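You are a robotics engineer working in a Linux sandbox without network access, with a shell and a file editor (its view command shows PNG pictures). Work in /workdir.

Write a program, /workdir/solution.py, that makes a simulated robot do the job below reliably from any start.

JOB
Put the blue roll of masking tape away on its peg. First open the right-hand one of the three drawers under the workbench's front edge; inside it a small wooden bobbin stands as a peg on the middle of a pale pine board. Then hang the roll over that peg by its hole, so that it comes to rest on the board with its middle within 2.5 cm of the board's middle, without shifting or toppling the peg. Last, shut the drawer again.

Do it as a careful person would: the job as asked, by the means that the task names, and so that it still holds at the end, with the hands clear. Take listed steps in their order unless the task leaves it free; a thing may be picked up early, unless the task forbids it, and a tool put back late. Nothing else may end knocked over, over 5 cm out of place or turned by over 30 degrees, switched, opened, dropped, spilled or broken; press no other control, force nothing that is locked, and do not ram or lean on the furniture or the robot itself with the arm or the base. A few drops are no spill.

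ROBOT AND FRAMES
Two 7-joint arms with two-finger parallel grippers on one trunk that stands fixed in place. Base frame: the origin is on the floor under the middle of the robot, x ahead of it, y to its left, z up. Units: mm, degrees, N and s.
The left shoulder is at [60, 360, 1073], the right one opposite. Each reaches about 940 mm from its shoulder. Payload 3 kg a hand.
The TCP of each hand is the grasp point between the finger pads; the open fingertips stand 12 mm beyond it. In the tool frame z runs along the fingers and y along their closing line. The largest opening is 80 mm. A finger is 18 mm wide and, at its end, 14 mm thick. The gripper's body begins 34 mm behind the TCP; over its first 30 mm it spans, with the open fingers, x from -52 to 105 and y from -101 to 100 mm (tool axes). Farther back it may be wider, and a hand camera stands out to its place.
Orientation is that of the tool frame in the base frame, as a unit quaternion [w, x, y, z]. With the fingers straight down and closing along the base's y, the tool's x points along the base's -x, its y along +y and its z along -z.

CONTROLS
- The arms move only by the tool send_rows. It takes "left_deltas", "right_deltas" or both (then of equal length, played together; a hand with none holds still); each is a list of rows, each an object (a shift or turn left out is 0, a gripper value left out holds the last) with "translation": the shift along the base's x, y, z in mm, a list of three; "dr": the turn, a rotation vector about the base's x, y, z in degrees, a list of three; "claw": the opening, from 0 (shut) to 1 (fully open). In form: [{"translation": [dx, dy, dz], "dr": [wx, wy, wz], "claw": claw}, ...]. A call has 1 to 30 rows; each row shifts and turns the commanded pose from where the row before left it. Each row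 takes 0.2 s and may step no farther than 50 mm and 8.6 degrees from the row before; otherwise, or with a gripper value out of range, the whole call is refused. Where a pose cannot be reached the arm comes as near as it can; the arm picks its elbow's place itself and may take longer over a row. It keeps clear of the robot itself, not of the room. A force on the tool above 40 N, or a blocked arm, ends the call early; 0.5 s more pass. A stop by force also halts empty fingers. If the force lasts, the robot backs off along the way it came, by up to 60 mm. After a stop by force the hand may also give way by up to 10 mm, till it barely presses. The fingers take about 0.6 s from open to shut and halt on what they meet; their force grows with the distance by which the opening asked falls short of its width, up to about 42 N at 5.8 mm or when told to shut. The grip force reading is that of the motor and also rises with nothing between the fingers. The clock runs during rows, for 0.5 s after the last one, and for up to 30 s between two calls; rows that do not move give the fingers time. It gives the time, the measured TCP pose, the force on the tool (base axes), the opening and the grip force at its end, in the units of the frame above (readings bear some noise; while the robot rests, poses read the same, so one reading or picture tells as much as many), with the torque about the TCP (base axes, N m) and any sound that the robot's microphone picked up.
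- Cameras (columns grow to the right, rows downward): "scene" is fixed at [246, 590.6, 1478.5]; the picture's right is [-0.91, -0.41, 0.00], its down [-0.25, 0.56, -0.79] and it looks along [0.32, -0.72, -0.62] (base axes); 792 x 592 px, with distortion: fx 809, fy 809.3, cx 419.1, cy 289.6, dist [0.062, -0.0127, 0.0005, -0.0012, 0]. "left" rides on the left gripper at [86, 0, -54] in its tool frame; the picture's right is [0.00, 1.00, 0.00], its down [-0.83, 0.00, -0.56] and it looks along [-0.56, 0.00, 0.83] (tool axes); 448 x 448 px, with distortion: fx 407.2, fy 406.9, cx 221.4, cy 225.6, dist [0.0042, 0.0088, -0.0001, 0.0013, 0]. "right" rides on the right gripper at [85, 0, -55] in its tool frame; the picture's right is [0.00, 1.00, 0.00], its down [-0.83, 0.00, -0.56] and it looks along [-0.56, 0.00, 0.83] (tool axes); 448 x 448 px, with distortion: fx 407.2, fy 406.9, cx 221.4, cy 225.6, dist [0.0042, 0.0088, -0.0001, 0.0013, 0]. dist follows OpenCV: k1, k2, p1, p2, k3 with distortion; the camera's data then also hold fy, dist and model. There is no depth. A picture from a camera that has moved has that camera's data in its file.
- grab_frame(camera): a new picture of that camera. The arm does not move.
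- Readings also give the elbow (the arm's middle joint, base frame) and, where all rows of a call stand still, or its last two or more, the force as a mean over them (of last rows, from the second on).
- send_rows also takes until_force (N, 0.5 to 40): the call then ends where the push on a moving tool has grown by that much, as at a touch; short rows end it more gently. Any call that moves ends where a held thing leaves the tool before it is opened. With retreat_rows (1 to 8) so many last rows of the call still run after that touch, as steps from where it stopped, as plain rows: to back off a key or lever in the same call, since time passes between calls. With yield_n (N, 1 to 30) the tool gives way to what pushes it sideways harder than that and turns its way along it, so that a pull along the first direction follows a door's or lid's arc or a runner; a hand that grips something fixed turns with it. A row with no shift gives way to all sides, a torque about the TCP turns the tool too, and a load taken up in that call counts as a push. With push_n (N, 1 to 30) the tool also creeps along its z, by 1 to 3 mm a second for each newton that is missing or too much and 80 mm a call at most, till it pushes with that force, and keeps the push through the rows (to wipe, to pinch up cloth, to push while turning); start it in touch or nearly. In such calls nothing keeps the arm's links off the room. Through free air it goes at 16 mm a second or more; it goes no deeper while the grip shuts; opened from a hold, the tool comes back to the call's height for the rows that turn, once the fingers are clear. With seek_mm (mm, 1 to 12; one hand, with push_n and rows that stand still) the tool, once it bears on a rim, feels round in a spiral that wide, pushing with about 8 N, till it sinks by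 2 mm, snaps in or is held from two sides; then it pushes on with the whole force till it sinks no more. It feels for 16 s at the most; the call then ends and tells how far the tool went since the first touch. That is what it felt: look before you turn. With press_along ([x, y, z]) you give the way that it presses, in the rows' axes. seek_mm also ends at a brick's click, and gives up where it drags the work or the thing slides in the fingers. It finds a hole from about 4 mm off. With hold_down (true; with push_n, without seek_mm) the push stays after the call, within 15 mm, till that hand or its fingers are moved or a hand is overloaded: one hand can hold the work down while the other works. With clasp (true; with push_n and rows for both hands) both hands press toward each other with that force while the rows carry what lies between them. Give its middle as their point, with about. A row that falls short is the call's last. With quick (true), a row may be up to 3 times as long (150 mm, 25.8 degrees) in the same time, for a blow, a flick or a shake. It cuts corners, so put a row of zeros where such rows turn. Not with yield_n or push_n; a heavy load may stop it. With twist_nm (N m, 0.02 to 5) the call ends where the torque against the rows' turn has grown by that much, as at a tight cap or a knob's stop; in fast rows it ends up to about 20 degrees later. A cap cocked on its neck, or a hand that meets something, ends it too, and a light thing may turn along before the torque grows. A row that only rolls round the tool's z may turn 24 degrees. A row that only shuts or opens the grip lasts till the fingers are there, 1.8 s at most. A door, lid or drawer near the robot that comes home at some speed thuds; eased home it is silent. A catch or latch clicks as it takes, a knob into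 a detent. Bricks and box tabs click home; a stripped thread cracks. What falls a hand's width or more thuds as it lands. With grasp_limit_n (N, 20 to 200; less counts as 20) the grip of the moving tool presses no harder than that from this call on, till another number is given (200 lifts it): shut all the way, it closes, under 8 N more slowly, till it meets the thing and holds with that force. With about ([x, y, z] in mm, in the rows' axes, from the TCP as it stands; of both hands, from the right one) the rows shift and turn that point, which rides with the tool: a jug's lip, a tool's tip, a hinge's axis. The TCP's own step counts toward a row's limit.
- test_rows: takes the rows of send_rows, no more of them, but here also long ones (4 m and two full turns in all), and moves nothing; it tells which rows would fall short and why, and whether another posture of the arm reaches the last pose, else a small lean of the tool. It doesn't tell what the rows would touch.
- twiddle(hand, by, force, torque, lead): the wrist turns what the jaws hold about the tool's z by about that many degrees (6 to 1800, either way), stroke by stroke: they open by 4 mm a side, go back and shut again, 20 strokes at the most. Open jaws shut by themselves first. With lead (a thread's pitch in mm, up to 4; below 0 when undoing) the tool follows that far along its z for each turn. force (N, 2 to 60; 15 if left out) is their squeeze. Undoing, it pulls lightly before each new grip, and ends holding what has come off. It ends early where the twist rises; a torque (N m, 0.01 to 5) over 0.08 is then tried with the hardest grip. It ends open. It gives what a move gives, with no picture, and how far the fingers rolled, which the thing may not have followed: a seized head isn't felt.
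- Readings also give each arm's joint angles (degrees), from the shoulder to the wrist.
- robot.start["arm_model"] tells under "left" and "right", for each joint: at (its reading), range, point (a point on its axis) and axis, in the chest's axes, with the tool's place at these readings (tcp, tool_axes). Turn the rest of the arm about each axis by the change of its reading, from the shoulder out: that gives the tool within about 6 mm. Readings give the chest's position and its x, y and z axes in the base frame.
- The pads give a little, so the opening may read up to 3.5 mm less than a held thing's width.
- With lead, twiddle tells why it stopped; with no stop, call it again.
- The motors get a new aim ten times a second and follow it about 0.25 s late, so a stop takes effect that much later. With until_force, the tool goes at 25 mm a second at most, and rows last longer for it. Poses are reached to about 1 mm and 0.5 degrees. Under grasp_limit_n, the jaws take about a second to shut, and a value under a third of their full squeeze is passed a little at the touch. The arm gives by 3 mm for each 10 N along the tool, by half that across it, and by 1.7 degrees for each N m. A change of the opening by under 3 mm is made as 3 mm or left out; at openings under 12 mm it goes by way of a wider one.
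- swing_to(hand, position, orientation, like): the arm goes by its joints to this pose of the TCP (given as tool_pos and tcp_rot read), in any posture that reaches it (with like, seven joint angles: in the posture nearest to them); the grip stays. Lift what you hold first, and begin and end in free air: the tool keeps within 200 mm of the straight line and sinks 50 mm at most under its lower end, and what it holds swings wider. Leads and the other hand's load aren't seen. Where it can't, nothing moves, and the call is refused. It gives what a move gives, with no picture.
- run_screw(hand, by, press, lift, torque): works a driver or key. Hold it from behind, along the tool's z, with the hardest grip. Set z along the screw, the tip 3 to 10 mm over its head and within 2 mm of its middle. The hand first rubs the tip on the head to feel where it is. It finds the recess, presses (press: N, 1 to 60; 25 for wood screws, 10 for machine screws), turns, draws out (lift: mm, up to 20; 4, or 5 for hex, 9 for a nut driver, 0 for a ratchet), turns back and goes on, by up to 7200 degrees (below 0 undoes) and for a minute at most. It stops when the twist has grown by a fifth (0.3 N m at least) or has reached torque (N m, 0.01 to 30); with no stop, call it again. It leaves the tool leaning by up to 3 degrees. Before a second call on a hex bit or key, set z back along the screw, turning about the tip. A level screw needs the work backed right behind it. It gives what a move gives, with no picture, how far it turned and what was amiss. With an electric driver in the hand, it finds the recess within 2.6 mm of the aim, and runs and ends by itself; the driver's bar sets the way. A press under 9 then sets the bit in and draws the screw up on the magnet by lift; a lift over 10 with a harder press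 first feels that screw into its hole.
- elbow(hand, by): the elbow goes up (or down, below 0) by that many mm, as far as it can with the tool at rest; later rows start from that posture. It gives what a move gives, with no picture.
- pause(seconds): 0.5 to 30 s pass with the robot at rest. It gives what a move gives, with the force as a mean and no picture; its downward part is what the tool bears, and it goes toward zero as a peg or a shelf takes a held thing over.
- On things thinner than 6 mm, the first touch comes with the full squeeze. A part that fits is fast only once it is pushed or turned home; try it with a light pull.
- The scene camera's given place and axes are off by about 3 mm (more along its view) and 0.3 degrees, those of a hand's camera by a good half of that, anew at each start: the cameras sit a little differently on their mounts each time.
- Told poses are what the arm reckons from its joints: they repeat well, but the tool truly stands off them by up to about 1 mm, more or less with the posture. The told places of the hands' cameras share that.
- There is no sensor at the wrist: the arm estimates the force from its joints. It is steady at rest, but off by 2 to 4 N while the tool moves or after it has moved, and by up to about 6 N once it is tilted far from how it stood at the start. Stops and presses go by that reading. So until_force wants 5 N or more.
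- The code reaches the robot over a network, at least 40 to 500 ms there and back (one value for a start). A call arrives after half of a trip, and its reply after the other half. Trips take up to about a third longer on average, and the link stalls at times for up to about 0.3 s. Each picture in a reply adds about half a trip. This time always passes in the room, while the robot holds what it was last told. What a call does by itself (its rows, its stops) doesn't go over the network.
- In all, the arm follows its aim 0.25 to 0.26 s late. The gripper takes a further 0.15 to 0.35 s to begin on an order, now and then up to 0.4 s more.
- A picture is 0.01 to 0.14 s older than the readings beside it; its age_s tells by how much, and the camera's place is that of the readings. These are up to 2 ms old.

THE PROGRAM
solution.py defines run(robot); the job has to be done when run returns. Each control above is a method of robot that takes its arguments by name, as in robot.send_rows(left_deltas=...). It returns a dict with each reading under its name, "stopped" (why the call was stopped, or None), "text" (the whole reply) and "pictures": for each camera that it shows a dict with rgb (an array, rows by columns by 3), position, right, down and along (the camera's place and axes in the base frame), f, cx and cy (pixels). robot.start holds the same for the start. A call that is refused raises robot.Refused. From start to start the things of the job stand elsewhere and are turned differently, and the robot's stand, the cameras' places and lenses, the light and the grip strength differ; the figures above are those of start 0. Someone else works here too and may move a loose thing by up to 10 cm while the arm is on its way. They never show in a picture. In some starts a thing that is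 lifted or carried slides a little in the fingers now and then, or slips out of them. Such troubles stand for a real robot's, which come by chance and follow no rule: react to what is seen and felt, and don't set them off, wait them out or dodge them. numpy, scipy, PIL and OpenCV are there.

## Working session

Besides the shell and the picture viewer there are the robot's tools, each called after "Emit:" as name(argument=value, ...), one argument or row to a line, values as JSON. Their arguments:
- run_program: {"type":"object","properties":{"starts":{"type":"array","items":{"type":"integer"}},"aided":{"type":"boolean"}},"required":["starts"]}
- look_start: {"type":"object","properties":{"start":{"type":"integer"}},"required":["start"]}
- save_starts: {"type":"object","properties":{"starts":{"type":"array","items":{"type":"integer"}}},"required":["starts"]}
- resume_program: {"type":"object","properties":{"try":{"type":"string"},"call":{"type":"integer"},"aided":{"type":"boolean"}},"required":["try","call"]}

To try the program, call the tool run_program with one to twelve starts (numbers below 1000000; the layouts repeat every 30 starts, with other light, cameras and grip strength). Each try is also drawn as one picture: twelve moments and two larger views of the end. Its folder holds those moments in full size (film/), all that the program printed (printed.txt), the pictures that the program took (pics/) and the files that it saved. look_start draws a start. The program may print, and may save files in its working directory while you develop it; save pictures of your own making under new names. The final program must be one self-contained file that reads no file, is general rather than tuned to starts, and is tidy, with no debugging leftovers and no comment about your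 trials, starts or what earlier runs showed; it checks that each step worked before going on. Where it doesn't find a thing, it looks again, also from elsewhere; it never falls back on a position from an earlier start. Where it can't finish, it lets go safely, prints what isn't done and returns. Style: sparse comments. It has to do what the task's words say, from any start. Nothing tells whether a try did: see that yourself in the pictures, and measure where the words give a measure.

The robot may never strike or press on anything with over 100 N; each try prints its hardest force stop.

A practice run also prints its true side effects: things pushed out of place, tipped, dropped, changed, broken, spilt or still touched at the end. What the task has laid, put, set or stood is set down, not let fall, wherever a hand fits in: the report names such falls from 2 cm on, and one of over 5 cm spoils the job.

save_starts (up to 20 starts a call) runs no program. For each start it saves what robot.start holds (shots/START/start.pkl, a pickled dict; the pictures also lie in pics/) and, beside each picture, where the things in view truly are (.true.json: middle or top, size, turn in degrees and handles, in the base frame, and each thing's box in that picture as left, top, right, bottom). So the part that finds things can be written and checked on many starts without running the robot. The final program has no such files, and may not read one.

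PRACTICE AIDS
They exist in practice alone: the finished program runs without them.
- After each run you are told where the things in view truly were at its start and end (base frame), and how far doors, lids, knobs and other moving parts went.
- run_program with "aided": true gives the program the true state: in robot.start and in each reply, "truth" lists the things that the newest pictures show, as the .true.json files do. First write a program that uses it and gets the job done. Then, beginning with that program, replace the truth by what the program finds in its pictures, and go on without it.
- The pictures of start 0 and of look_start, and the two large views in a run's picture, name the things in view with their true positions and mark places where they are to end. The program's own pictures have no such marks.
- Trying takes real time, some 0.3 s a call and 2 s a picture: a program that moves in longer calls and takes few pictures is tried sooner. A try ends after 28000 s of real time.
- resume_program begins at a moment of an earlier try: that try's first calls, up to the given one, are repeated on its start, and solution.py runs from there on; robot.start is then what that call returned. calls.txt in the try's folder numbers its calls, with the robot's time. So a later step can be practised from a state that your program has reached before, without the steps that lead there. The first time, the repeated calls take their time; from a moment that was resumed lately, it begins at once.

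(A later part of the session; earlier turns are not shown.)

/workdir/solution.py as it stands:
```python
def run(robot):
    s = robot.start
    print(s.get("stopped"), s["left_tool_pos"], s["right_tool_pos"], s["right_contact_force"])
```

Emit:
resume_program(
  try="037_start229",
  call=48,
)

```text
start 229: the program ran to its end; ended at 87 s after 0 calls; force stops 0; side effects: none; picture: runs/041_start229/film.png
truly, at the start (base frame, mm): right bench drawer middle [812.0, 42.0, 714.0], slid to 0.0 (shut 0.0, open 359.0); masking tape middle [798.0, -113.0, 874.0], turned -33.0 degrees; second brass screw middle [971.0, 165.0, 917.0], turned to 0.0 degrees (shut 0.0, open 2160.0); oak frame rail middle [932.0, 409.0, 881.0], turned -92.0 degrees; brass hinge leaf middle [975.0, 197.0, 905.0], turned -92.0 degrees; hinge board middle [971.0, 197.0, 881.0], turned -92.0 degrees
truly, at the end (base frame, mm): right bench drawer middle [453.0, 51.0, 714.0], slid to 358.8 (shut 0.0, open 359.0); masking tape middle [798.0, -113.0, 874.0], turned -33.0 degrees; pine shelf blank middle [437.0, -58.0, 690.0], turned -2.0 degrees; beech bobbin middle [437.0, -58.0, 720.0], turned -92.0 degrees; cork block middle [365.0, 94.0, 695.0], turned -93.0 degrees; cork block middle [433.0, 93.0, 695.0], turned -95.0 degrees; cork block middle [369.0, 215.0, 695.0], turned -93.0 degrees; cork block middle [437.0, 213.0, 695.0], turned -93.0 degrees
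truly, parts that move: right bench drawer slides from 0 (shut) to 359 (open) mm: 0 at the start, 0 to 358.8 on the way, 358.8 at the end; second brass screw turns from 0 (shut) to 2160 (open) degrees: 0 at the start, 0 to 0 on the way, 0 at the end
None [400.7, 499.9, 1130.1] [278.0, 53.7, 1048.6] [0.1, -0.8, 1.1]
```

Emit:
resume_program(
  try="037_start229",
  call=112,
)

```text
start 229: the program ran to its end; ended at 193 s after 0 calls; force stops 0; side effects: none; picture: runs/042_start229/film.png
truly, at the start (base frame, mm): right bench drawer middle [812.0, 42.0, 714.0], slid to 0.0 (shut 0.0, open 359.0); masking tape middle [798.0, -113.0, 874.0], turned -33.0 degrees; second brass screw middle [971.0, 165.0, 917.0], turned to 0.0 degrees (shut 0.0, open 2160.0); oak frame rail middle [932.0, 409.0, 881.0], turned -92.0 degrees; brass hinge leaf middle [975.0, 197.0, 905.0], turned -92.0 degrees; hinge board middle [971.0, 197.0, 881.0], turned -92.0 degrees
truly, at the end (base frame, mm): right bench drawer middle [636.0, 47.0, 714.0], slid to 175.9 (shut 0.0, open 359.0); masking tape middle [622.0, -51.0, 715.0], turned -29.0 degrees; pine shelf blank middle [620.0, -63.0, 690.0], turned -2.0 degrees; beech bobbin middle [620.0, -63.0, 720.0], turned -92.0 degrees; cork block middle [548.0, 89.0, 695.0], turned -93.0 degrees; cork block middle [551.0, 210.0, 695.0], turned -93.0 degrees; cork block middle [616.0, 88.0, 695.0], turned -95.0 degrees; cork block middle [619.0, 208.0, 695.0], turned -93.0 degrees
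truly, parts that move: right bench drawer slides from 0 (shut) to 359 (open) mm: 0 at the start, 0 to 358.8 on the way, 175.9 at the end; second brass screw turns from 0 (shut) to 2160 (open) degrees: 0 at the start, 0 to 0 on the way, 0 at the end; walnut peg slides from 0 (shut) to 22 (open) mm: 0 at the start, 0 to 0 on the way, 0 at the end
None [400.4, 500.2, 1130.1] [401.1, 51.7, 733.0] [2.2, -1.9, -2.3]
```

```bash
cd /workdir && cp final_v4.py solution.py && cmp solution.py runs/038_start241/solution.py && echo "identical to the tested file" && python3 -c "import solution; print(solution.run)" && grep -l "not where it was seen" runs/03[678]*/printed.txt | wc -l; grep -H -v -E "hangs on its peg|not where it was seen" runs/03[678]*/printed.txt
```

```text
identical to the tested file
<function run at 0x7fd41341a0c0>
10
runs/036_start212/printed.txt:Looking for the roll again: the roll has slid to the fingertips.
runs/036_start214/printed.txt:Looking for the roll again: the left arm did not get through (stopped in row 1 (left hand): the held thing left the tool).
runs/036_start214/printed.txt:Looking for the roll again: the roll is not in the fingers.
runs/036_start216/printed.txt:Looking for the roll again: no arm reaches there.
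runs/036_start217/printed.txt:Looking for the roll again: the roll has slid to the fingertips.
runs/036_start217/printed.txt:Looking for the roll again: the roll has slid to the fingertips.
```

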